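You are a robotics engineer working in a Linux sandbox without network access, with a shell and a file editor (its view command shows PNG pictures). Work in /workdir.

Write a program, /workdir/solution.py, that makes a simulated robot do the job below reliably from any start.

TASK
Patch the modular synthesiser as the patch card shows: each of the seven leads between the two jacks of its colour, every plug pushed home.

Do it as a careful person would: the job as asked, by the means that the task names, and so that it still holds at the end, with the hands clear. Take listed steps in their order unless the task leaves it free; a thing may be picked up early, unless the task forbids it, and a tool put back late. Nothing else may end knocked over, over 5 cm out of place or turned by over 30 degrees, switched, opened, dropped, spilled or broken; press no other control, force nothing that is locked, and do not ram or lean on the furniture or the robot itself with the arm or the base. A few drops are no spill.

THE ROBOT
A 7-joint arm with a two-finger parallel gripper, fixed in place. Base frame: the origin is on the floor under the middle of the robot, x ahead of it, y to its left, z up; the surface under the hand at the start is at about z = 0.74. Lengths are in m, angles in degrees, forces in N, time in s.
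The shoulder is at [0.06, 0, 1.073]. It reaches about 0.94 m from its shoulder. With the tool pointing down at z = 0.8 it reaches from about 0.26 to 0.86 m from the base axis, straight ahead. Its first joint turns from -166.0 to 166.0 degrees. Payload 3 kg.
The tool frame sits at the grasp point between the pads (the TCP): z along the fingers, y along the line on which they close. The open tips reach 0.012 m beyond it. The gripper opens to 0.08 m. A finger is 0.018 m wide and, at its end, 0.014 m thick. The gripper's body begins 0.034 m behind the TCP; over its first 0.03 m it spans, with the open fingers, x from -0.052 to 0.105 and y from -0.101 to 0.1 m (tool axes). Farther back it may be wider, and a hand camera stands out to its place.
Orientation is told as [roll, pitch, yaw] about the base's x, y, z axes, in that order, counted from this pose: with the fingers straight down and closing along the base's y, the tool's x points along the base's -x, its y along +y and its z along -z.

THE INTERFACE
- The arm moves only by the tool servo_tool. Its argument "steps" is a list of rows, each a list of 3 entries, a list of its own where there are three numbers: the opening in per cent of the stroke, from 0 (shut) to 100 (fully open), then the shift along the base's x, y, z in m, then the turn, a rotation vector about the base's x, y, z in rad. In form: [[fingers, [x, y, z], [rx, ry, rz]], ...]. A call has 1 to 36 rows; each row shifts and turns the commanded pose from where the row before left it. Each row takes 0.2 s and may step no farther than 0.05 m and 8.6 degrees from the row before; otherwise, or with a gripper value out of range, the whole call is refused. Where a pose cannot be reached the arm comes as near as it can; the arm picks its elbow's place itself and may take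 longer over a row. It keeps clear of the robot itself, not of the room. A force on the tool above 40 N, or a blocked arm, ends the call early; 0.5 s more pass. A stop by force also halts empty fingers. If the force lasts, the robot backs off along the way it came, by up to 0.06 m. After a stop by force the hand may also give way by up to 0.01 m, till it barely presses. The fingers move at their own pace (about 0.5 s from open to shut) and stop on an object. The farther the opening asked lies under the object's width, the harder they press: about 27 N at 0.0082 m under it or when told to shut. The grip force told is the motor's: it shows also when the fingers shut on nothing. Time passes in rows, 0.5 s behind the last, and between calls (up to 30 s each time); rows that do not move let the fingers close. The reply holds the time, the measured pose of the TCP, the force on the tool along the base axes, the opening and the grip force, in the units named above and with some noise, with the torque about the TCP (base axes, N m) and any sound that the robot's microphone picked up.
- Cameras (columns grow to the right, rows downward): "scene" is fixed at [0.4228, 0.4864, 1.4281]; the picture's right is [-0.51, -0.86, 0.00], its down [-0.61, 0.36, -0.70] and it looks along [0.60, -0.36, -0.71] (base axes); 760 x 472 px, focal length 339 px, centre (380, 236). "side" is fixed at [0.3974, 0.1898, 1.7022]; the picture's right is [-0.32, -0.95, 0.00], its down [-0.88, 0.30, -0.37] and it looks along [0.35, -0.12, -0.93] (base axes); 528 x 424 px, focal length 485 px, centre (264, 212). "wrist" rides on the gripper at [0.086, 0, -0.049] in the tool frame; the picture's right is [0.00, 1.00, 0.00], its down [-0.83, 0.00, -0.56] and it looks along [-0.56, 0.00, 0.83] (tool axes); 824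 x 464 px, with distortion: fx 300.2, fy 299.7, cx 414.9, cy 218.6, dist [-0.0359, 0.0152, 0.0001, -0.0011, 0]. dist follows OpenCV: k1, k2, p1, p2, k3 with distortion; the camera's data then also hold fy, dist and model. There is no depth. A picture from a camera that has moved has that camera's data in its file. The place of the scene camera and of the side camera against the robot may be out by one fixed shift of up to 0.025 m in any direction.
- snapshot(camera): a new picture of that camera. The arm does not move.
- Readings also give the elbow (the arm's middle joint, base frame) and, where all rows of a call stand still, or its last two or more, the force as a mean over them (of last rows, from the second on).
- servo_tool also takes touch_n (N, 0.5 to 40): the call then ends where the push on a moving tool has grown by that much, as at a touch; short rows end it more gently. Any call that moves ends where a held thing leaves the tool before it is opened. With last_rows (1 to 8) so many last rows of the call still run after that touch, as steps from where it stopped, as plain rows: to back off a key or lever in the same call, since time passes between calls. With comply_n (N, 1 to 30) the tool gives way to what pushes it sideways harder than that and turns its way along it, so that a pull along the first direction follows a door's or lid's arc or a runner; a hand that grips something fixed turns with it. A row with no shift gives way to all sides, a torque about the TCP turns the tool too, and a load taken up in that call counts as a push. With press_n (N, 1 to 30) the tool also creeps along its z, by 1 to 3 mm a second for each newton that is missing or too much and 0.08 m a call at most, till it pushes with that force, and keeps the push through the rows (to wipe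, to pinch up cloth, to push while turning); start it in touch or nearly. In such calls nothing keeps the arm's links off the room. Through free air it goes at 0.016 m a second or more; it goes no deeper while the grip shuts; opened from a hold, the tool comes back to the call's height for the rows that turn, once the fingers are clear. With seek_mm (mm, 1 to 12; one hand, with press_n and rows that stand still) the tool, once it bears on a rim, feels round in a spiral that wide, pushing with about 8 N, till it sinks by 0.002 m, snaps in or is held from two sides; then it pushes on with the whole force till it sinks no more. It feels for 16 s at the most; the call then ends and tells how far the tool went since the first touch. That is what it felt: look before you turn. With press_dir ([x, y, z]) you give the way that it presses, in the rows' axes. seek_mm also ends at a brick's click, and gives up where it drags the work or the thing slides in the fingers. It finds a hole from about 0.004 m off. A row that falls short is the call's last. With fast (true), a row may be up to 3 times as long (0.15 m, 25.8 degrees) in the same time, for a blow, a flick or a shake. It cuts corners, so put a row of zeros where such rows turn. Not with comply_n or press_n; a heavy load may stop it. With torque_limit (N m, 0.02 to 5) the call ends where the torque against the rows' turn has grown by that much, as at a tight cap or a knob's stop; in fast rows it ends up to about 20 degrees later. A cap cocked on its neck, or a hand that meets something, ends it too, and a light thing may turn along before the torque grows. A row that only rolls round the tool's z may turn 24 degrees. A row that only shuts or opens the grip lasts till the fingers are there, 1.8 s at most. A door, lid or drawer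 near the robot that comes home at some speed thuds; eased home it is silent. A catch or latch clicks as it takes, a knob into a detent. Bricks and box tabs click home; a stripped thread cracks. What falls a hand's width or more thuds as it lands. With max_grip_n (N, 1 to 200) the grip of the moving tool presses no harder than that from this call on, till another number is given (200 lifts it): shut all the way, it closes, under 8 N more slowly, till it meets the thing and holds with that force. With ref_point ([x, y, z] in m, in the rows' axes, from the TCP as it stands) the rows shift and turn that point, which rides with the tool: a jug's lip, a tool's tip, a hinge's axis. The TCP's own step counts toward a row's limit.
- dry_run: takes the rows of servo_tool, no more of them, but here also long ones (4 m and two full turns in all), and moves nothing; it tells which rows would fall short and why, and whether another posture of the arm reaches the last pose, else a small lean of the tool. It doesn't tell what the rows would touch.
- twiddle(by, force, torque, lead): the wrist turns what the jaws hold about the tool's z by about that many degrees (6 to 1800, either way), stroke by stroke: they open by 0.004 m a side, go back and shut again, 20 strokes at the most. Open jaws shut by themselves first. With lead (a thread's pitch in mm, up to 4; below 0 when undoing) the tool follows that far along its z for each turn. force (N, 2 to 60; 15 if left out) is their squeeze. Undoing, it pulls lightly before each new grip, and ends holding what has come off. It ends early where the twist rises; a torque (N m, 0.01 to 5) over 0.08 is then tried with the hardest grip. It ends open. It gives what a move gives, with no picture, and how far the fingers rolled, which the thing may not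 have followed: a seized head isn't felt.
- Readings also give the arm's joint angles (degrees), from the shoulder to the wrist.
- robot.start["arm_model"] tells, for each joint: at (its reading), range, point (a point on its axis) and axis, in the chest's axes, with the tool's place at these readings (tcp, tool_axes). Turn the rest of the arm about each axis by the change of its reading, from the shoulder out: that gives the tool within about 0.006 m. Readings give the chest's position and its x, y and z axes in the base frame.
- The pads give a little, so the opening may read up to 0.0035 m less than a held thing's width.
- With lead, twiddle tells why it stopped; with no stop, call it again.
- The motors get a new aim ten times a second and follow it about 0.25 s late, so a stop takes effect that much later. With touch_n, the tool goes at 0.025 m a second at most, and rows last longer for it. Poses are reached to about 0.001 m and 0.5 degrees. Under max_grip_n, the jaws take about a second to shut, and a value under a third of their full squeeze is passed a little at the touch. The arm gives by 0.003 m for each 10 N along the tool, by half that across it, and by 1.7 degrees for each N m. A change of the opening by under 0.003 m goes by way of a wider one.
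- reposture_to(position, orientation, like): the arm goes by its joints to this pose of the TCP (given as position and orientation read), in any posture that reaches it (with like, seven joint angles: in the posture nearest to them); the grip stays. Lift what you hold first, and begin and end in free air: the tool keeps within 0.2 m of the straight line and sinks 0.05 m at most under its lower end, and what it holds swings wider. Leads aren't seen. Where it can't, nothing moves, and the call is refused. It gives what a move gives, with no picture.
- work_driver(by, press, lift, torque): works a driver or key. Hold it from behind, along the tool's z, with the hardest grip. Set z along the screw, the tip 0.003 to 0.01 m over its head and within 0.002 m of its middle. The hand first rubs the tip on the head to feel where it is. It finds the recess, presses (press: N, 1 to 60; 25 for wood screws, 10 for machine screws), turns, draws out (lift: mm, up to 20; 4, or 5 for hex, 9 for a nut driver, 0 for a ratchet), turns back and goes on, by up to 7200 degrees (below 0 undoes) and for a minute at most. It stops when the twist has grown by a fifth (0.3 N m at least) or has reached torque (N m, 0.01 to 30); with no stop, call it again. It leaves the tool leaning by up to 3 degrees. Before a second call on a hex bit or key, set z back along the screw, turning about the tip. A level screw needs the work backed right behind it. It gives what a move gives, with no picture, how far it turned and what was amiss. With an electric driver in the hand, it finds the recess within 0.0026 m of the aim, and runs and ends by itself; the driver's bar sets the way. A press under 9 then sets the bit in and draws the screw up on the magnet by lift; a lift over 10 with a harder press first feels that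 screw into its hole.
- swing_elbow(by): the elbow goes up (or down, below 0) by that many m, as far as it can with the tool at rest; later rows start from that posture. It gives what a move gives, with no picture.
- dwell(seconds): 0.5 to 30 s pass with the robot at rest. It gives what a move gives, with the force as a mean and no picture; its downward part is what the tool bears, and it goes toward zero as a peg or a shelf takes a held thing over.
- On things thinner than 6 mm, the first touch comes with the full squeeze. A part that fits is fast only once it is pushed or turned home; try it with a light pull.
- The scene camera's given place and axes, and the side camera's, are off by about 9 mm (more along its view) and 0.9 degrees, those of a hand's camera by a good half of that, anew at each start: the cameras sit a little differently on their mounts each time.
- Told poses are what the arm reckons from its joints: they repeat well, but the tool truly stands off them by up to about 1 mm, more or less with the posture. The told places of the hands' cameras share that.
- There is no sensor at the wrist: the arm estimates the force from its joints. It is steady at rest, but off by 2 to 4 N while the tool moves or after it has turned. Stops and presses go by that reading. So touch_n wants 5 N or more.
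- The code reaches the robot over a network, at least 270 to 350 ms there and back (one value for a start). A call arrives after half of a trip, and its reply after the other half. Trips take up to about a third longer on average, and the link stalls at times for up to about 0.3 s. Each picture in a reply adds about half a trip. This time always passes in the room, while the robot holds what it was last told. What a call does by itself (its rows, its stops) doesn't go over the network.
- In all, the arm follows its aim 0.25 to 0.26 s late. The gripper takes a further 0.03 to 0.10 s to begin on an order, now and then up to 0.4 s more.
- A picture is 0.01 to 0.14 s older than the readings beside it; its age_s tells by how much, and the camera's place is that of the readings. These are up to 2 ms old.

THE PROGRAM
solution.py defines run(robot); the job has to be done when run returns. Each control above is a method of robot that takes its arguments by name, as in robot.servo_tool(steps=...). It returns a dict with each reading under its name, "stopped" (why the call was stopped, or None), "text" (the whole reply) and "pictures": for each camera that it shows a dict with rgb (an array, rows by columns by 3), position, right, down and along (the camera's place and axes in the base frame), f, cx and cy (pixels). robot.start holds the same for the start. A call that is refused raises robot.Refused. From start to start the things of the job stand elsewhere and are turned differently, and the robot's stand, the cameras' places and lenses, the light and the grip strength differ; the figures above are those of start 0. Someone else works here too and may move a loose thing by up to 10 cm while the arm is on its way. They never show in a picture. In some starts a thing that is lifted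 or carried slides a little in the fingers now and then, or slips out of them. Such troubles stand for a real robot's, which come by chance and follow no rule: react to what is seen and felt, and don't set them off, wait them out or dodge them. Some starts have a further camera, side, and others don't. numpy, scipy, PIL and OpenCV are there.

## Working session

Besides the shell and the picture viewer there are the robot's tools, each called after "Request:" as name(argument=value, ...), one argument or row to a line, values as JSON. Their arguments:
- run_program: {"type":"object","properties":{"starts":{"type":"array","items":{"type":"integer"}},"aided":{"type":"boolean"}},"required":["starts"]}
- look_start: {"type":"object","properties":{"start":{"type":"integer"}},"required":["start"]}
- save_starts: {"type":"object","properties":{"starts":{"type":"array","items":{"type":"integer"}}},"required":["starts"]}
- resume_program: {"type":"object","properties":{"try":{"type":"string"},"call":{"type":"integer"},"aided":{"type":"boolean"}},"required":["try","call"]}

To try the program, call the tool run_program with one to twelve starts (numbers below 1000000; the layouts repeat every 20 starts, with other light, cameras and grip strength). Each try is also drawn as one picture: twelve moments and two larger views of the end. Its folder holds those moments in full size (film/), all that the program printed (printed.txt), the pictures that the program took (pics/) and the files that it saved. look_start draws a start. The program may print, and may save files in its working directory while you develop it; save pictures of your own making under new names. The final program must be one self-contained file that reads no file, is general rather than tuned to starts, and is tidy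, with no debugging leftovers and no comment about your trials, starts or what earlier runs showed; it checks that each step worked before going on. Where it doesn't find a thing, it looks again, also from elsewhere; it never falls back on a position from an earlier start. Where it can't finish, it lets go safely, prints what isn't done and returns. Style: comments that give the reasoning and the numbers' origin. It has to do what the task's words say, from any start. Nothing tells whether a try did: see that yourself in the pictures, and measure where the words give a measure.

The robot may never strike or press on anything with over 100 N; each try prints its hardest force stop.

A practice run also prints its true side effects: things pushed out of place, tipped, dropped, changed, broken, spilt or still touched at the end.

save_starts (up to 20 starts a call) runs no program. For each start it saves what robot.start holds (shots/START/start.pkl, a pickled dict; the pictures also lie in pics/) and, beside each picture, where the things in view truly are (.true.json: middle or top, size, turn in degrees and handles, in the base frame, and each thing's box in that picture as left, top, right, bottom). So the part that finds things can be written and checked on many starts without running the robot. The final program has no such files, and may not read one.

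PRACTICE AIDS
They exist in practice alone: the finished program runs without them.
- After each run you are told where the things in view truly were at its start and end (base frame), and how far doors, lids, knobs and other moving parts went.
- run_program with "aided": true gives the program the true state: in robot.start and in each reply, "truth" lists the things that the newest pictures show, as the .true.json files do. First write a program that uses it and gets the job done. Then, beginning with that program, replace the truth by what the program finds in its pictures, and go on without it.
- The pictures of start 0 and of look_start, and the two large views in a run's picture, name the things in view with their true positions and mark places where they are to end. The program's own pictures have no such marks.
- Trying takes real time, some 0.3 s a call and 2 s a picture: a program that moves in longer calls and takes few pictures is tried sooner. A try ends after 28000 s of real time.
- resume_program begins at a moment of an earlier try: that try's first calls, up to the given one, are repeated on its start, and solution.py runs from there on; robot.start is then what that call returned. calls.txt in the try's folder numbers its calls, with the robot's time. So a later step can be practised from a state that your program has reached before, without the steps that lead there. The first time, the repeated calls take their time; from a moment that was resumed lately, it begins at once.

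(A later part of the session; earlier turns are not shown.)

View /workdir/pics/a.png

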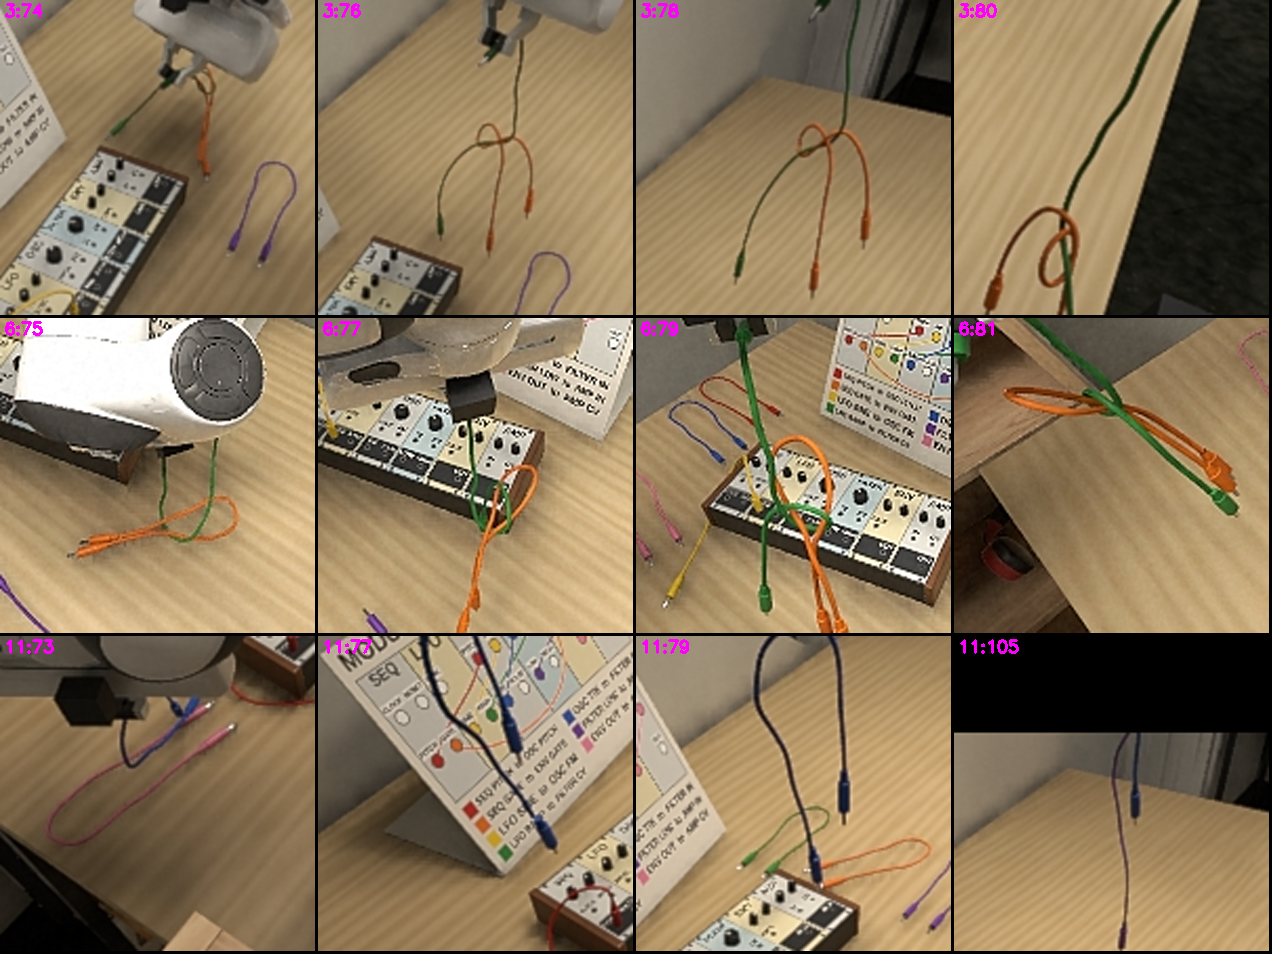

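```bash
cd /workdir; wc -l dev/src/*.py; cat dev/src/70_job.py
```

```text
  144 dev/src/10_geometry.py
  147 dev/src/20_panel.py
   31 dev/src/25_colour.py
   65 dev/src/30_card.py
  167 dev/src/40_table.py
  157 dev/src/50_arm.py
  162 dev/src/60_grips.py
   92 dev/src/65_held.py
  522 dev/src/70_job.py
 1487 total


# ---------------------------------------------------------------- the job

TRAVEL_Z = TABLE_Z + 0.24       # the hand clears the plugged leads' arches
HANG_Z = TABLE_Z + 0.50         # a hanging lead clears the synthesiser
# The cable arches away from the camera's side of a held plug; its far pin then hangs this far
# below the TCP and this far to that side.
HANG_LENGTH, HANG_OFFSET = 0.345, 0.05

# Camera places in the panel's frame (mm), with the hand's yaw from the panel's and its lean.
CARD_STATIONS = [(0, -300, 330, 0, -27), (-60, -220, 300, -10, -30), (60, -220, 300, 10, -30)]
CLOSE_STATIONS = [(-100, -120, 170, -45, 5), (0, -120, 170, 0, 10), (100, -120, 170, 45, 5), (0, -170, 100, 0, -20)]
TABLE_STATIONS = [(260, -80, 310, -30, 10), (200, -230, 330, -20, 20), (0, -250, 300, 0, 30),
                  (-200, -230, 330, 20, 20), (-260, -80, 310, 30, 10)]
CHECK_STATIONS = [(-130, -230, 170, -10, -10), (0, -230, 170, 0, -10), (130, -230, 170, 10, -10)]
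HOME_STATION = (0, -250, 280, 0, 20)

# Where the pin is tried, in mm aside of and beyond the jack's reckoned place.  The mouth guides it in
# from about 1.5 mm off.  The pads centre the plug from the sides, so the doubt is greatest straight ahead.
POKES = [(0, 0), (0, -2.2), (0, 2.2), (1.9, -1.1), (-1.9, -1.1), (1.9, 1.1), (-1.9, 1.1), (0, -4.4), (0, 4.4),
         (0, -6.6), (0, 6.6)]


class Job:
    def __init__(self, robot):
        self.arm = Arm(robot)
        self.start_pictures = robot.start['pictures']
        self.panel = self.table = self.grey = self.patch = None
        self.seated = {}                        # jack: the colour that is in it
        self.failed_grips = []
        self.lanes_tried = []
        self.held = None
        self.draws = 0

    # ------------------------------------------------------------ looking

    def station(self, u, v, height, yaw, lean):
        pose = Pose.placing(WRIST_CAMERA, self.panel.world(np.array([u, v, height]) * MM), self.panel.yaw + yaw, lean)
        return within_reach(pose)

    def look_from(self, station):
        self.arm.move(self.station(*station))
        return self.arm.look()

    def map_table(self):
        self.table.renew(self.arm.look(), self.arm.tool, self.seated)

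    def panel_guesses(self):
        """The likeliest places of the synthesiser: in the first pictures, then in a look around from high up."""
        spotted = [spot_panel(View(picture)) for picture in self.start_pictures.values()]
        yield from sorted(spotted, key=lambda found: -found[0])
        for azimuth in (0, -40, 40):
            self.arm.settle(Pose(raised(0.5 * heading(azimuth), TABLE_Z + 0.4), azimuth, 0))
            yield spot_panel(self.arm.look())

    def find_synthesiser(self):
        """Places the panel to a fraction of a millimetre, and the camera on its mount with it."""
        for score, self.panel in self.panel_guesses():
            if score < 0.5 or not self.arm.reaches(self.station(*CARD_STATIONS[0])):
                continue
            overview = self.look_from(CARD_STATIONS[0])
            score, self.panel = spot_panel(overview)
            print('overview', score)  #D
            if score < 0.5:
                continue
            views = [self.look_from(station) for station in CLOSE_STATIONS]
            self.panel, mount, counts = calibrate(views + [overview], self.panel)
            print('panel', self.panel.origin, self.panel.yaw, counts)  #D
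            if min(counts) > len(LANDMARKS) / 3:
                self.arm.mount = mount
                self.grey = measure_grey([view.mounted(mount) for view in views], self.panel)
                return
        raise Mishap('the synthesiser was not found')

    def find_card(self):
        for station in CARD_STATIONS:
            view = self.look_from(station)
            score, card = spot_card(view, self.panel)
            self.patch = read_card(view, card, self.grey)
            print('card', score, self.patch)  #D
            if self.patch:
                return card
        raise Mishap('the patch card could not be read')

    def tour_table(self, stations):
        self.go_home()
        for station in stations:
            self.arm.move(self.station(*station))
            self.map_table()

    def survey(self):
        self.arm.opening = APPROACH_OPENING
        self.find_synthesiser()
        self.table = Table(self.panel, self.find_card(), self.grey)
        self.tour_table(TABLE_STATIONS)
        self.table.find_edges()
        print('table', self.table.top.origin, self.table.top.yaw, self.table.half_size)  #D

    def inspect(self):
        self.go_home()
        views = [self.look_from(station) for station in CHECK_STATIONS]
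        print('check')  #D

    def go_home(self):
        """Up and in front of the synthesiser."""
        arm, home = self.arm, self.station(*HOME_STATION)
        pose = arm.pose
        if pose.position[2] < TRAVEL_Z:
            arm.move(pose.at_height(TRAVEL_Z) if pose.lean > -40 else
                     Pose(raised((pose.position + home.position) / 2, TRAVEL_Z), pose.yaw, -35))
        arm.settle(home)

    # ------------------------------------------------------------ taking hold

    def best_grip(self, colour, planned=None, loyalty=0.0):
        def cost(grip):
            return (grip.cost + sum(2.0 for failed in self.failed_grips if grip.is_like(failed, 20 * MM))
                    - (loyalty if planned and grip.is_like(planned, 12 * MM) else 0.0))

        grips = possible_grips(self.table, colour, self.seated)
        if min(map(cost, grips), default=np.inf) > 7:
            grips += cable_grips(self.table, colour, self.seated)
        for grip in sorted(grips, key=cost)[:12]:
            if self.arm.reaches(*self.way_to(grip), grip.pose):
                return grip
            self.failed_grips += [grip] * 3
        return None

    def way_to(self, grip):
        """To the hover over a grip: by way of a height at which the hand can turn above everything."""
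        pose = self.arm.pose
        if norm(pose.position - grip.hover.position) < 0.02 and norm(pose.angles - grip.hover.angles) < 25:
            return [grip.hover]
        way = [pose.at_height(max(pose.position[2], TABLE_Z + 0.19)), grip.hover.at_height(TABLE_Z + 0.19)]
        return [within_reach(above) for above in way] + [grip.hover]

    def close_in(self, colour):
        """Hovers over the best grip and returns it as seen from there, or None if there is none.

        A close look places a lead better, and shows whether it has been moved meanwhile.
        """
        grip = self.best_grip(colour)
        for looks in range(1, 6):
            if grip is None:
                return None
            print('grip', colour, 'ready' if grip.ready else 'barrel' if grip.shape is PLUG else 'cable', (self.panel.local(grip.piece.origin) / MM).round(), (grip.pose.angles - (self.panel.yaw, 0, 0)).round(), round(grip.cost, 1))  #D
            self.arm.move(*self.way_to(grip))
            self.map_table()
            planned, grip = grip, self.best_grip(colour, grip, loyalty=looks)
            if grip and grip.is_like(planned, 12 * MM):
                return grip
            if grip and looks > 1 and norm(grip.piece.origin - planned.piece.origin) < 4 * MM:
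                self.arm.move(*self.way_to(grip))
                return grip
            if looks > 1 or grip is None or norm(grip.piece.origin - planned.piece.origin) > 20 * MM:
                self.failed_grips.append(planned)       # what is not on the table shows elsewhere from each side
        raise Mishap('no steady grip')

    def take(self, colour, grip):
        arm = self.arm
        self.failed_grips.append(grip)
        arm.opening = grip.opening
        arm.move(grip.pose.backed(16 * MM), step=0.02)
        arm.feel(14, *[grip.pose.backed(short * MM) for short in (4, 3, 2, 1, 0)], step=4.5 * MM)
        leeway = 4.5 * MM if grip.shape is PLUG and not grip.ready else 2.5 * MM
        if arm.tool.origin[2] > grip.pose.position[2] + leeway:
            raise Mishap('the fingers came down on something')
        arm.fingers(0.0)
        # The barrel's front lay on the table; the cable may have held its tail up by 15 degrees or so.
        front = arm.tool.local(raised(grip.pose.position - GRIP_BEHIND_FRONT * heading(grip.pose.yaw), LYING_Z))
        self.held = Held(front @ PLUG_AXIS, front @ PLUG_BELOW, grip.pose.lean - PLUG_LEAN + 6)
        arm.move(arm.pose.shifted(0.02 * UP), step=0.01)
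        if not (7.5 * MM if grip.ready else 1 * MM) < arm.width < 10.5 * MM:
            raise Mishap('the fingers did not get the lead alone')
        if grip.ready and not self.measure_held(colour, 15, just_taken=True):
            raise Mishap('no plug shows between the pads')
        self.failed_grips.pop()
        self.table.forget(colour)

    def measure_held(self, colour, tilt_spread, just_taken=False):
        """Renews what is known of the plug between the pads, and tells whether it was seen."""
        if not 7.5 * MM < self.arm.width < 10.5 * MM:
            raise Mishap('no barrel sits between the pads')
        view, tool, held = self.arm.look(), self.arm.tool, self.held
        edge = find_barrel_end(view, tool, colour, self.grey, held.below)
        if edge is None:
            print('held', colour, 'unseen')  #D
            return False
        if just_taken:                          # its front is still level with where it lay; its tail can't be lower
            level = self.arm.pose.lean - PLUG_LEAN
            self.held = fit_held(view, tool, edge, held, 0.0, level, 0.5 * MM, tilt_spread, level - 2)
        else:                                   # it may have slid along its axis, or pivoted between the pads
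            self.held = fit_held(view, tool, edge, held, norm(held.front - held.pivot), held.tilt, 0.1 * MM, tilt_spread)
        print('held', colour, round(self.held.edge / MM, 1), round(self.held.below / MM, 1), round(self.held.tilt, 1), 'from', round(held.edge / MM, 1), round(held.below / MM, 1), round(held.tilt, 1))  #D
        return True

    # ------------------------------------------------------------ moving a lead

    def crowding(self, start, end, width):
        """Area (square mm) of leads in a lane on the table."""
        lane = Frame.facing(start, bearing(end - start))
        spots = lane.world(Grid((-width / 2, width / 2), (0, norm(end - start)), 2 * MM).points())
        return 4 * self.table.sample(self.table.covered * self.table.on_top, spots).sum()

    def awkwardness(self, colour, plug):
        """The cost of taking a plug from where it is to be laid, given that it may miss that place a little."""
        return (min(hindrance(Grip.on_plug(plug), self.table, colour, self.seated), 20)
                + self.crowding(plug.world([0, -0.04, 0]), plug.world([0, 0.04, 0]), 0.09) / 150
                + 100 * max(0, self.table.overhang(plug.origin) + 0.06))

    def landing(self, colour, jack):
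        """Where the free plug of a lead in this jack is best laid: far enough out for the leaning
        hand to clear the case, and near enough for the cable to stay slack."""
        anchor = raised(self.panel.world(jack_point(jack)), LYING_Z)
        plugs = [(abs(angle) / 25 + abs(distance - 0.22) * 40,
                  Frame.facing(anchor - distance * heading(self.panel.yaw + angle), self.panel.yaw + angle))
                 for angle in range(-42, 43, 7) for distance in (0.18, 0.2, 0.22, 0.235)]
        return min(plugs, key=lambda entry: entry[0] + self.awkwardness(colour, entry[1]))[1]

    def lane(self, jack):
        """Where the free plug is landed before its mate goes into this jack.

        The cable's arch then drags it in, to between 0.1 and 0.19 m from the jack and a little to the left.
        """
        anchor = raised(self.panel.world(jack_point(jack)), LYING_Z)

        def place(angle, distance):
            return anchor - distance * heading(self.panel.yaw + angle)

        def cost(angle):
            return (abs(angle + 7) / 25 + 1.5 * self.lanes_tried.count((jack, angle))
                    + self.crowding(place(angle - 8, 0.09), place(angle - 8, 0.19), 0.1) / 200
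                    + self.crowding(place(angle, 0.19), place(angle, 0.27), 0.05) / 600
                    + 100 * max(0, self.table.overhang(place(angle, 0.22)) + 0.06))

        angle = min(range(-35, 36, 14), key=cost)
        self.lanes_tried.append((jack, angle))
        return Frame.facing(place(angle, 0.22), self.panel.yaw + angle)

    def hang(self, over):
        """Lifts the held lead till it hangs free, and takes it over a pose."""
        pose = self.arm.pose
        inward = np.clip(norm(pose.position[:2]), 0.42, 0.62) / norm(pose.position[:2])
        self.arm.move(Pose(raised(pose.position * (2 + inward) / 3, TABLE_Z + 0.15), *pose.angles),
                      Pose(raised(pose.position * inward, HANG_Z), pose.yaw, 10.0))
        self.arm.settle(over.at_height(HANG_Z))

    def release_pose(self, grip, plug):
        """Where the pinching hand lets go, for the plug to drop the last few mm onto that place."""
        poses = [Pose.placing(np.array([0, 0, 10 * MM]), plug.origin, plug.yaw + 180 * grip.reversed, lean)
                 .at_height(touch_height(lean) + 3 * MM + 0.4 * MM * abs(lean - grip.pose.lean))
                 for lean in (-15, 0, 15, 30) if abs(lean - grip.pose.lean) <= 30]
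        return min(poses, key=lambda pose: 30 * strain(pose) + abs(pose.lean - grip.pose.lean) / 3)

    def put_down(self, pose):
        self.arm.move(pose.shifted(15 * MM * UP), step=0.02)
        self.arm.feel(10, pose, step=4 * MM)
        self.arm.fingers(APPROACH_OPENING)
        self.arm.move(self.arm.pose.backed(0.05))

    def lay_out(self, colour, grip):
        """Trails the pinched lead across the free table in front of the synthesiser and lets go."""
        def cost(plug):
            tail, release = plug.world([0, 0.27, 0]), self.release_pose(grip, plug)
            return (self.awkwardness(colour, plug) + self.crowding(plug.origin, tail, 0.07) / 400
                    + 100 * max(0, self.table.overhang(tail) + 0.07) + 100 * max(0, self.panel.local(tail)[1] + 0.14)
                    + 100 * max(0, 0.36 - norm(tail[:2])) + 3 * strain(release))

        plug = min((Frame.facing(self.table.frame.world([side * u, v, 0]), self.panel.yaw + side * angle)
                    for side in (-1, 1) for u in (0.06, 0.12, 0.18) for v in np.arange(-0.30, -0.16, 0.033)
                    for angle in (75, 90, 105, 120)), key=cost)
        print('lay', (self.panel.local(plug.origin) / MM).round(), round(plug.yaw - self.panel.yaw), round(cost(plug), 1))  #D
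        release = self.release_pose(grip, plug)
        start = Pose(raised(plug.world([0, 0.27, 0]), TABLE_Z + HANG_LENGTH + 0.02), release.yaw, 0)
        self.hang(start)
        self.arm.move(start, release.shifted(0.04 * UP), step=0.03)
        self.put_down(release)

    def draw_out(self, colour, grip, jack):
        """Moves the pinched end of a lead that is in this jack away from the case.

        The cable has mostly looped round its neighbours and would pull the plug back,
        so the way leads over the jack, high enough to lift the cable clear of them.
        """
        arm, plug = self.arm, self.landing(colour, jack)
        anchor = self.panel.world(jack_point(jack))
        if grip.shape is PLUG:
            release, length = self.release_pose(grip, plug), 1.0
        else:                                   # how much cable lies beyond the pinch isn't known
            way = plug.origin - grip.piece.origin
            release, length = grip.pose.shifted(way * min(1.0, 0.06 / norm(way)) + 4 * MM * UP), 0.6
        print('draw', (self.panel.local(plug.origin) / MM).round(), (release.angles - (self.panel.yaw, 0, 0)).round())  #D

        def above(share, height):
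            place = anchor + share * (release.position - anchor)
            return Pose(raised(place, PANEL_Z + height * length), release.yaw, max(release.lean, 0) * share)

        # From 0.09 m up, the hand's body turns above the seated plugs.
        arm.move(arm.pose.at_height(TABLE_Z + 0.09), above(0.5, 0.2), step=0.03)
        if arm.feel(7, above(0.35, 0.295), step=5 * MM):        # a seated plug comes out at 8 N
            print('taut', arm.pose.position[2] - PANEL_Z)  #D
        share = (arm.pose.position[2] - PANEL_Z) / length / 0.295
        arm.move(above(0.75, 0.23 * share), above(1.0, 0.12), step=0.02)
        self.put_down(release)

    # ------------------------------------------------------------ plugging

    def plug_yaw(self, jack):
        row, column = jack
        return self.panel.yaw + (12 if (row, column + 1) in self.seated else 22)

    def over(self, point, height, yaw):
        """The pose that has the held pin's tip over a point of the panel, as upright as the hand's lean allows."""
        lean = np.clip(self.held.tilt - PLUG_LEAN, -PLUG_LEAN - 1, -25)
        return Pose.placing(self.held.tip, self.panel.world(point + height * UP), yaw, lean)

    def carry_first(self, colour, jack):
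        """Lands the hanging plug well in front of the jack and draws the cable out straight from there."""
        arm, plug = self.arm, self.lane(jack)
        print('lane', (self.panel.local(plug.origin) / MM).round(), round(plug.yaw - self.panel.yaw))  #D
        swung = self.panel.yaw + 55             # the wrist folds over more easily with the hand turned aside
        start = plug.world([0, -0.035, 0]) - HANG_OFFSET * heading(swung)
        end = self.over(jack_point(jack), 40 * MM, swung - 15)

        def on_the_way(share, height, lean):
            return Pose(raised(start + share * (end.position - start), TABLE_Z + height), swung, lean)

        self.hang(on_the_way(0, 0, 15))
        arm.move(on_the_way(0, HANG_LENGTH, 12), on_the_way(0.17, 0.295, 5), on_the_way(0.45, 0.235, -15),
                 on_the_way(0.75, 0.17, -36), step=0.03)
        self.come_down(jack, end, self.over(jack_point(jack), 28 * MM, self.plug_yaw(jack)))

    def carry_second(self, first, jack):
        """Takes the free plug to its jack from behind, so that the slack comes to lie beyond the knobs."""
        arm = self.arm
        anchor, target = jack_point(first), jack_point(jack)
        u = (anchor[0] + target[0]) / 2
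        swung = self.panel.yaw + 50
        arm.move(arm.pose.shifted(0.06 * UP), Pose(self.panel.world([anchor[0], -0.17, 0.15]), swung, 5),
                 self.over(np.array([u, -0.07, 0]), 0.17, swung), step=0.03)
        self.come_down(jack, self.over(np.array([u, 0.075, 0]), 0.145, swung),
                       self.over(np.array([u, 0.085, 0]), 0.085, swung),
                       self.over(target, 0.07, swung - 10), self.over(target, 0.04, self.plug_yaw(jack)))

    def come_down(self, jack, *way):
        """Follows the way to above the jack, beginning with the hand turned aside.

        The hand leans far enough only with the wrist folded over.  It folds as the hand
        turns back, provided that the elbow is up and has not followed the hand aside.
        """
        arm, joints = self.arm, self.arm.reading['joint angles']
        if joints[4] < 60 or abs(joints[2]) > 70:
            if not arm.reposture(arm.pose, [bearing(arm.pose.position - SHOULDER), 5, 0, 148, 85, 25, -120]):
                arm.raise_elbow()
            print('fold', np.round(joints), np.round(arm.reading['joint angles']))  #D
        arm.move(*way, step=0.03)
        if not arm.reaches(self.over(jack_point(jack), -20 * MM, self.plug_yaw(jack))):
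            raise Mishap('the hand cannot lean far enough over the jack')

    def insert(self, colour, jack):
        """Feels for the jack with the pin, and pushes the plug home."""
        arm, yaw, point = self.arm, self.plug_yaw(jack), jack_point(jack)
        self.measure_held(colour, 3)
        arm.snapped = False
        for aside, ahead in POKES:
            if self.held.straightened(0).edge < 15.5 * MM:      # the fingertips would reach the panel first
                raise Mishap('the plug has slid between the pads')
            offset = Frame.facing((0, 0, 0), yaw).world([aside * MM, ahead * MM, 0])
            mouth = self.over(point, 0.0, yaw).shifted(offset)
            axis = mouth.frame.axes @ self.held.axis
            arm.move(mouth.shifted(-10 * MM * axis), step=0.015)
            arm.move(mouth.shifted(-4 * MM * axis), step=0.003)
            unloaded = arm.load
            arm.feel(11, mouth.shifted(7.5 * MM * axis[2] ** 4 * axis))
            depth = mouth.position[2] - arm.tool.origin[2]
            print('poke', aside, ahead, round(depth / MM, 1), round(arm.load - unloaded), round(np.degrees(np.arccos(min(1, -axis[2])))))  #D
            if depth > 2.5 * MM and self.push_home(colour, jack, offset / 2, unloaded):
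                break
            arm.move(arm.pose.at_height(mouth.position[2] + 12 * MM), step=0.005)
            self.measure_held(colour, 4)
        else:
            raise Mishap('the plug did not go into its jack')
        self.seated[jack] = colour
        arm.fingers(14 * MM)
        arm.move(arm.pose.backed(0.03), arm.pose.backed(0.05).shifted(0.04 * UP), step=0.015)
        arm.opening = APPROACH_OPENING

    def push_home(self, colour, jack, offset, unloaded):
        """Pushes a plug whose pin has entered the jack, and tells whether it snapped in.

        That takes 9 N, but it jams when 4 degrees askew.  With its pin in the jack it pivots easily
        between the pads, so it stands upright when they are straight above the jack.
        """
        arm, mouth = self.arm, self.panel.world(jack_point(jack))
        entered = arm.pose
        upright = Pose.placing(self.held.pivot, mouth + offset, *entered.angles).at_height(entered.position[2])
        if norm(upright.position - entered.position) > 2.5 * MM:
            arm.ease(unloaded + 3)
            arm.feel(15, upright)
        self.held = self.held.straightened(entered.lean + PLUG_LEAN)
        for sway in (0, 2, -2, 4, -4):
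            if arm.snapped or arm.tool.origin[2] < PANEL_Z + 15.5 * MM:     # fingertips on the panel
                break
            arm.press(13, upright.shifted(sway * MM * heading(entered.yaw)))
            print('push', sway, 'snap' * arm.snapped or '-', round(arm.tool.world(self.held.front)[2] / MM - 790, 1), round(arm.load - unloaded), round((arm.tool.origin - upright.position) @ heading(entered.yaw) / MM, 1))  #D
        arm.ease(unloaded)
        if not arm.snapped and self.measure_held(colour, 3):
            gap = arm.tool.world(self.held.front)[2] - PANEL_Z
            if gap < 6 * MM:                    # it is so far in that it stands by itself, and upright
                arm.fingers(14 * MM)
                self.grip_standing(jack, gap)
                arm.press(13, arm.pose)
                print('push', 'regrip', 'snap' * arm.snapped or '-', round(gap / MM, 1))  #D
                arm.ease(unloaded)
        return arm.snapped

    def grip_standing(self, jack, gap):
        """Shuts the fingers on a plug that stands in a jack, this far short of home."""
        self.held = Held(GRIP_BEHIND_FRONT, 8 * MM, 0.0)
        self.arm.move(self.over(jack_point(jack), gap - PIN_LENGTH, self.arm.pose.yaw), step=0.01)
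        self.arm.fingers(0.0)

    def approach_standing(self, jack):
        """Brings the open fingers to just before a plug that stands in a jack."""
        self.go_home()
        self.held = Held(GRIP_BEHIND_FRONT, 8 * MM, 0.0)
        point, yaw = jack_point(jack), self.plug_yaw(jack)
        self.arm.move(self.over(point - (0, 0.06, 0), 0.13, self.panel.yaw + 55))
        self.come_down(jack, self.over(point, 0.02, yaw + 15).backed(0.07), self.over(point, -5 * MM, yaw).backed(0.03))

    def unplug(self, colour, jack):
        self.approach_standing(jack)
        self.grip_standing(jack, 0.0)
        self.arm.move(self.arm.pose.shifted(0.03 * UP), step=0.003)
        self.arm.popped = False
        del self.seated[jack]
        self.table.forget(colour)
        if not self.measure_held(colour, 5):
            raise Mishap('no plug shows between the pads')

    def recover(self, colour):
        """After a mishap: lays down whatever is in the fingers, in front of the synthesiser."""
        arm, jack = self.arm, self.patch[colour][1]
        if arm.opening == 0.0 and arm.width > 1 * MM and arm.pose.position[2] > TABLE_Z + 0.045:
            plug = self.landing(colour, jack)
            release = Grip.on_plug(plug).pose.shifted(4 * MM * UP)
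            height = max(arm.pose.position[2] + 0.04, PANEL_Z + 0.15)
            arm.move(arm.pose.at_height(arm.pose.position[2] + 0.04),
                     Pose(raised(plug.world([0, 0.07, 0]), height), self.panel.yaw + 50, 5),
                     release.shifted(0.08 * UP), step=0.03)
            self.put_down(release)
        arm.fingers(APPROACH_OPENING)

    def find_grip(self, colour):
        """Looks at the lead afresh, and all over the table if no grip shows there."""
        self.tour_table([HOME_STATION])
        seen = self.table.points[self.table.cover(colour) > 0.5]
        if len(seen) and colour not in self.seated.values():
            middle = np.median(seen, axis=0)
            if norm(self.panel.local(middle)[:2] - (0, -0.22)) > 0.16:
                self.tour_table([min(TABLE_STATIONS, key=lambda at: norm((self.station(*at).position - middle)[:2]))])
        grip = self.close_in(colour)
        if grip is None:
            print('look', colour)  #D
            self.tour_table(TABLE_STATIONS)
            grip = self.close_in(colour)
        return grip

    def patch_lead(self, colour):
        """Does the next thing that the lead needs."""
        first, second = sorted(self.patch[colour], key=lambda jack: ROW_V[jack[0]])
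        plugged = next((jack for jack in (first, second) if jack in self.seated), None)
        grip = self.find_grip(colour) if plugged != second and self.draws < 4 else None
        if grip is None and plugged is None:
            raise Mishap('the lead is not in sight, or not within reach')
        if grip is None:                        # the free end is out of the hand's reach: begin again
            self.draws = 0
            self.unplug(colour, plugged)
        else:
            self.take(colour, grip)
        if grip and not grip.ready and plugged:
            self.draws += 1
            self.draw_out(colour, grip, first)
        elif grip and not grip.ready:
            self.lay_out(colour, grip)
        elif grip and plugged:
            self.carry_second(first, second)
            self.insert(colour, second)
        else:
            self.carry_first(colour, first)
            self.insert(colour, first)

    def missing(self):
        """The leads that are not yet in both their jacks, in the order of their back jacks from the left."""
        colours = [colour for colour, jacks in self.patch.items() if not all(jack in self.seated for jack in jacks)]
        return sorted(colours, key=lambda colour: self.patch[colour][0][1])

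    def run(self):
        self.survey()
        for colour in self.missing()[:LEADS]:
            self.draws = 0
            for _ in range(ATTEMPTS):
                if colour not in self.missing():
                    break
                print('=====', colour, len(self.seated))  #D
                try:
                    self.patch_lead(colour)
                except Mishap as mishap:
                    print('MISHAP', colour, mishap)  #D
                    self.recover(colour)
                if self.arm.popped:
                    print('MISHAP pop')  #D
                    self.arm.popped = False
                    self.inspect()
        self.inspect()
        self.go_home()
        print('seated', len(self.seated))  #D


def run(robot):
    Job(robot).run()
```

```bash
cd /workdir; cat dev/src/10_geometry.py dev/src/25_colour.py dev/src/40_table.py
```

```text
import copy

import cv2
import numpy as np
from scipy.optimize import least_squares, minimize
from scipy.spatial.transform import Rotation

MM = 0.001
UP = np.array([0.0, 0.0, 1.0])
TABLE_Z = 0.74                  # from the robot's description
PANEL_Z = TABLE_Z + 50 * MM     # the case is 50 mm high


# ---------------------------------------------------------------- geometry

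def turn(axis, degrees):
    return Rotation.from_euler(axis, degrees, degrees=True).as_matrix()


def heading(degrees):
    """The level unit vector at this angle from the base's x."""
    return np.array([np.cos(np.radians(degrees)), np.sin(np.radians(degrees)), 0.0])


def bearing(vector):
    return np.degrees(np.arctan2(vector[1], vector[0]))


def wrap(degrees):
    return (degrees + 180.0) % 360.0 - 180.0


def norm(vector):
    return np.linalg.norm(vector, axis=-1)


def raised(point, z):
    return np.array([point[0], point[1], z])


FINGERS_DOWN = np.diag([-1.0, 1.0, -1.0])


def attitude(yaw, lean, roll=0.0):
    """Tool axes (columns).  The camera's side faces away from heading(yaw); a positive lean
    tips the fingers towards that side and lifts the camera.  A roll lowers one finger."""
    return turn('ZXY', [yaw, roll, lean]) @ FINGERS_DOWN


class Frame:
    """Origin and axes (columns) in the base frame."""

    def __init__(self, origin, axes):
        self.origin = np.array(origin, float)
        self.axes = np.array(axes, float)

    @classmethod
    def facing(cls, origin, yaw, tilt=0.0):
        """As seen by one who looks along yaw: u to the right, v away (tilted up), w out of the plane."""
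        return cls(origin, turn('z', yaw - 90.0) @ turn('x', tilt))

    @property
    def yaw(self):
        return wrap(bearing(self.axes[:, 0]) + 90.0)

    def world(self, points):
        return self.origin + np.asarray(points, float) @ self.axes.T

    def local(self, points):
        return (np.asarray(points, float) - self.origin) @ self.axes

    def nudged(self, step):
        """Shifted by step[:3] and turned by the rotation vector step[3:], both in its own axes."""
        return Frame(self.world(step[:3]), self.axes @ Rotation.from_rotvec(step[3:]).as_matrix())


class Grid:
    """A raster on a frame's u-v plane: columns run along u, rows against v."""

    def __init__(self, u_range, v_range, pitch):
        self.left, self.top, self.pitch = u_range[0], v_range[1], pitch
        self.shape = (round((v_range[1] - v_range[0]) / pitch) + 1, round((u_range[1] - u_range[0]) / pitch) + 1)

    def point(self, column, row):
        return np.stack([self.left + column * self.pitch, self.top - row * self.pitch, 0.0 * column], -1)

    def points(self):
        rows, columns = np.indices(self.shape)
        return self.point(columns, rows)

    def cell(self, points):
        points = np.asarray(points)
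        return np.stack([points[..., 0] - self.left, self.top - points[..., 1]], -1) / self.pitch


class View:
    """A picture and the camera that took it."""

    def __init__(self, picture):
        self.rgb = np.ascontiguousarray(picture['rgb'][..., :3]).astype(np.float32)
        self.told = Frame(picture['position'], np.transpose([picture['right'], picture['down'], picture['along']]))
        self.camera = self.told
        self.focal = np.array([picture['f'], picture.get('fy', picture['f'])])
        self.centre = np.array([picture['cx'], picture['cy']])
        self.distortion = picture.get('dist', [0.0] * 5)

    def mounted(self, error):
        """The same picture, with the camera where it truly sits on its mount."""
        view = copy.copy(self)
        view.camera = self.told.nudged(error)
        return view

    def project(self, points):
        """Pixels of base-frame points; those behind the lens land far outside the picture."""
        seen = self.camera.local(points)
        depth = np.maximum(seen[..., 2], 0.3 * np.abs(seen[..., :2]).max(-1) + 1e-6)
        x, y = seen[..., 0] / depth, seen[..., 1] / depth
        k1, k2, p1, p2, k3 = self.distortion
        r2 = x * x + y * y
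        gain = 1 + r2 * (k1 + r2 * (k2 + r2 * k3))
        bent = np.stack([x * gain + 2 * p1 * x * y + p2 * (r2 + 2 * x * x),
                         y * gain + 2 * p2 * x * y + p1 * (r2 + 2 * y * y)], -1)
        return self.centre + self.focal * bent

    def sample(self, points, image=None):
        """The picture (or a map of it) at a 2-D array of base-frame points; 0 outside."""
        pixels = self.project(points).astype(np.float32)
        return cv2.remap(self.rgb if image is None else image, pixels, None, cv2.INTER_LINEAR)


def blur(image, sigma):
    return cv2.GaussianBlur(image, (0, 0), sigma)


def peak(scores):
    """(height, column, row) of a score map's best cell, refined by a parabola through its neighbours."""
    row, column = np.unravel_index(np.argmax(scores), scores.shape)

    def refined(line, i):
        if not 0 < i < len(line) - 1:
            return float(i)
        return i + 0.5 * (line[i - 1] - line[i + 1]) / min(line[i - 1] + line[i + 1] - 2 * line[i], -1e-9)

    return scores[row, column], refined(scores[row], column), refined(scores[:, column], row)


# ---------------------------------------------------------------- colours
# A hue is (log red/green, log blue/green), less that of the panel's grey modules.  This takes
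# out the light and the camera's cast; what is left was measured on the card and the leads.

HUES = {'red': (1.0, -0.07), 'orange': (0.57, -0.72), 'yellow': (0.15, -1.12), 'green': (-0.66, -0.57),
        'blue': (-0.44, 0.62), 'purple': (0.44, 0.8), 'pink': (0.5, 0.24)}
COLOURS = list(HUES)
WOOD = np.array([0.12, -0.22], np.float32)


def hue(rgb):
    logs = np.log(rgb + 6.0)                    # the offset keeps the grain of dark pixels down
    return logs[..., ::2] - logs[..., 1:2]


def measure_grey(views, panel):
    """The hue of the bare strip between the jack rows of the three grey modules."""
    strip = [[(u + step * MM, -19 * MM, 0.0) for step in range(-20, 21, 4)] for u in MODULE_US[[0, 2, 5]]]
    samples = np.concatenate([view.sample(panel.world(strip)).reshape(-1, 3) for view in views])
    return np.median(hue(samples[samples.min(1) > 20]), axis=0)


def classify(hues):
    """For a map of hues: the lead whose colour lies in each one's direction from bare wood,
    and how much of the pixel it covers (0 to 1).  Grain and glare stay under a fifth of the way."""
    ways = (np.array(list(HUES.values())) - WOOD).astype(np.float32)
    number = ((blur(hues, 1.0) - WOOD) @ (ways / norm(ways)[:, None]).T).argmax(-1)
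    share = ((hues - WOOD) * (ways / norm(ways)[:, None] ** 2)[number]).sum(-1)
    return number, np.clip((share - 0.2) / 0.55, 0, 1)


# ---------------------------------------------------------------- the leads on the table
# Sizes were measured on close-ups: a bare pin, a coloured barrel, a tapering sleeve, the cable.

PIN_LENGTH = 14 * MM
BARREL_LENGTH = 26 * MM
BARREL_RADIUS = 5 * MM
LYING_Z = TABLE_Z + BARREL_RADIUS               # of a lying plug's axis


def standardised(patches):
    """Each patch (the last two axes) with zero mean and unit length, so that products are correlations."""
    centred = patches - patches.mean((-2, -1), keepdims=True)
    return centred / np.sqrt((centred ** 2).sum((-2, -1), keepdims=True) + 1.0)


class Shape:
    """A round piece of a lead seen from above, given by its radius (mm) at places (mm) along it."""

    def __init__(self, places, radii):
        self.spots = Grid((-8 * MM, 8 * MM), (places[0] * MM, places[-1] * MM), 1 * MM).points()
        across, along, _ = np.moveaxis(self.spots, -1, 0) / MM
        inside = np.clip(np.interp(along, places, radii) - np.abs(across) + 0.5, 0, 1)
        self.pattern = standardised(blur(inside.astype(np.float32), 0.8))
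        self.half_size = np.array([7, places[-1]]) * MM
        self.thickness = 2 * max(radii) * MM

    def takes_in(self, frame, points):
        return (np.abs(frame.local(points)[..., :2]) < self.half_size).all(-1)


# A plug's frame has its origin in the middle of the barrel and v towards the cable.
PLUG = Shape([-19, -13.5, -12.5, 12.5, 13.5, 22.5, 23.5, 25], [-1, -1, 5, 5, 4, 2.5, 2, 2])
CABLE = Shape([-8, 8], [2, 2])


def box_corners(frame, u_range, v_range, w_range):
    return frame.world([(u, v, w) for u in u_range for v in v_range for w in w_range])


def blank_hull(mask, pixels):
    cv2.fillConvexPoly(mask, cv2.convexHull(np.rint(np.clip(pixels, -20000, 20000)).astype(np.int32)), 0)


class Table:
    """A map of the table from above; each picture renews the part that it shows."""

    GRID = Grid((-0.65, 0.65), (-0.55, 0.35), 1 * MM)

    def __init__(self, panel, card, grey):
        self.panel, self.card, self.grey = panel, card, grey
        self.frame = Frame.facing(raised(panel.origin, LYING_Z - 1 * MM), panel.yaw)
        self.points = self.frame.world(self.GRID.points())
        self.hues = np.full(self.GRID.shape + (2,), WOOD)
        self.seen = np.zeros(self.GRID.shape, bool)
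        self.top = self.half_size = self.on_top = self.number = self.covered = self.thick = None

    def cell(self, points):
        return self.GRID.cell(self.frame.local(points))

    def sample(self, image, points):
        cells = self.cell(points).astype(np.float32).reshape(len(points), -1, 2)
        return cv2.remap(image, cells, None, cv2.INTER_LINEAR).reshape(np.shape(points)[:-1])

    def renew(self, view, tool, plugged):
        eye = view.camera.origin
        clear = np.ones(view.rgb.shape[:2], np.float32)
        for side in (-1, 1):                    # the fingers, 20 mm apart or less, up to their knuckles
            finger = [(x, side * y, z) for x in (-0.012, 0.012)
                      for y, z in ((0, 0.015), (0.027, 0.015), (0, -0.03), (0.05, -0.03))]
            blank_hull(clear, view.project(tool.world(finger)))
        shown = (view.sample(self.points, clear) > 0.99).astype(np.uint8)
        shown &= norm(self.points[..., :2] - eye[:2]) < 1.4 * (eye[2] - TABLE_Z)    # slanting rays smear
        case = box_corners(self.panel, (-CASE[0], CASE[0]), (-CASE[1], CASE[1]), (TABLE_Z - PANEL_Z, 0.0))
        card = box_corners(self.card, (-0.215, 0.215), (0, min(CARD_SIZE[1], eye[2] - TABLE_Z)), (-0.005, 0.005))
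        plugs = [box_corners(self.panel, (u - 0.006, u + 0.006), (v - 0.006, v + 0.006), (0, 0.05))
                 for u, v, _ in map(jack_point, plugged)]
        for corners in [case, np.vstack([card, [raised(corner, TABLE_Z) for corner in card]])] + plugs:
            drop = np.maximum(eye[2] - corners[:, 2:], 0.005)
            blank_hull(shown, self.cell(eye + (corners - eye) * (eye[2] - self.frame.origin[2]) / drop))
        shown = cv2.erode(shown, np.ones((5, 5))) > 0
        self.hues[shown] = (hue(view.sample(self.points)) - self.grey)[shown]
        self.seen |= shown
        self._sort()

    def _sort(self):
        self.number, self.covered = classify(self.hues)
        disc = cv2.getStructuringElement(cv2.MORPH_ELLIPSE, (9, 9))       # fits into a barrel, not into a cable
        self.thick = cv2.morphologyEx((self.covered > 0.4).astype(np.uint8), cv2.MORPH_OPEN, disc) > 0

    def find_edges(self):
        """Fits the rectangle that takes in most wood and least else; the room begins beyond it."""
        soft = blur(self.hues, 3.0)
        wood = np.median(soft[self.seen & (norm(self.points - self.frame.origin) < 0.3)], axis=0)
        # Wall and floor count five times as much, since other furniture may be of wood too.
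        other = cv2.morphologyEx((norm(soft - wood) > 0.09).astype(np.uint8), cv2.MORPH_OPEN, np.ones((25, 25)))
        evidence = np.where(self.seen, 1.0 - 6.0 * other, -0.05).astype(np.float32)
        grid = Grid((-0.6, 0.6), (-0.6, 0.6), 5 * MM)
        middle = grid.shape[0] // 2
        best = -np.inf
        for yaw in self.frame.yaw + np.arange(-30, 31):
            frame = Frame.facing(self.frame.origin, yaw)
            image = self.sample(evidence, frame.world(grid.points()))
            spans = [slice(middle - 40, middle + 40)] * 2
            for axis in (1, 0, 1, 0):
                sums = np.cumsum(image[spans[0]].sum(0) if axis else image[:, spans[1]].sum(1))
                spans[axis] = slice(sums[:middle].argmin() + 1, middle + sums[middle:].argmax() + 1)
            rows, columns = spans
            if image[rows, columns].sum() > best:
                best = image[rows, columns].sum()
                low, high = grid.point(np.array([columns.start, columns.stop]) - 0.5,
                                       np.array([rows.stop, rows.start]) - 0.5)
                self.top, self.half_size = Frame(frame.world((low + high) / 2), frame.axes), (high - low)[:2] / 2
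        self.on_top = self.overhang(self.points) < -20 * MM        # a shelf's side may pass for a colour

    def overhang(self, points):
        """How far points lie beyond the table's edges; negative on the table."""
        return (np.abs(self.top.local(points)[..., :2]) - self.half_size).max(-1)

    def cover(self, colour):
        return self.covered * (self.on_top & (self.number == COLOURS.index(colour)))

    def forget(self, colour):
        """Wipes a lead that has been picked up off the map."""
        self.hues[cv2.dilate((self.cover(colour) > 0.3).astype(np.uint8), np.ones((5, 5))) > 0] = WOOD
        self._sort()

    def find(self, shape, cover, sigma, least_score):
        """Frames of the places where the shape lies in a colour's cover, the clearest first.

        It is sought along the ridges that stay bright under a blur of sigma (mm).
        """
        def scored(points):
            return (standardised(self.sample(cover, points)) * shape.pattern).sum((-2, -1))

        def placed(values):
            return Frame.facing(raised(values * MM, LYING_Z), 3 * values[2])

        soft = blur(cover, sigma)
        places = self.points[soft > np.maximum(0.55, cv2.dilate(soft, np.ones((5, 5))) - 0.03)]
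        places = places[::3 + len(places) // 500]
        if not len(places):
            return []
        yaws = np.arange(0, 360, 10)
        scores = np.transpose([scored(places[:, None, None] + shape.spots @ turn('z', yaw - 90).T) for yaw in yaws])
        found = []
        while scores.max() > least_score - 0.15:
            place, way = np.unravel_index(scores.argmax(), scores.shape)
            guess = np.append(places[place, :2] / MM, yaws[way] / 3)
            fit = minimize(lambda values: -scored(placed(values).world(shape.spots)), guess, method='Nelder-Mead',
                           options={'initial_simplex': guess + 1.5 * np.eye(4, 3), 'xatol': 0.05, 'fatol': 1e-3})
            frame = placed(fit.x)
            scores[shape.takes_in(frame, places)] = scores[place] = 0
            if -fit.fun > least_score and not any(shape.takes_in(other, frame.origin) for other in found):
                found.append(frame)
        return found

    def clutter(self, colour, piece, pose, reach):
        """Areas (square mm) of cables and of plugs, other than the piece itself, under the fingertips."""
        fingers = Frame.facing(pose.frame.world([0, 0, 5 * MM]), pose.yaw)
        spots = fingers.world(Grid((-reach, reach), (-10 * MM, 12 * MM), 1 * MM).points())
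        column, row = np.moveaxis(np.rint(self.cell(spots)).astype(int), -1, 0)
        at = np.clip(row, 0, self.GRID.shape[0] - 1), np.clip(column, 0, self.GRID.shape[1] - 1)
        own = (self.number[at] == COLOURS.index(colour)) & (np.abs(piece.local(spots)[..., 0]) < 7.5 * MM)
        covered = self.covered[at] * ~own
        return covered[~self.thick[at]].sum(), covered[self.thick[at]].sum()
```

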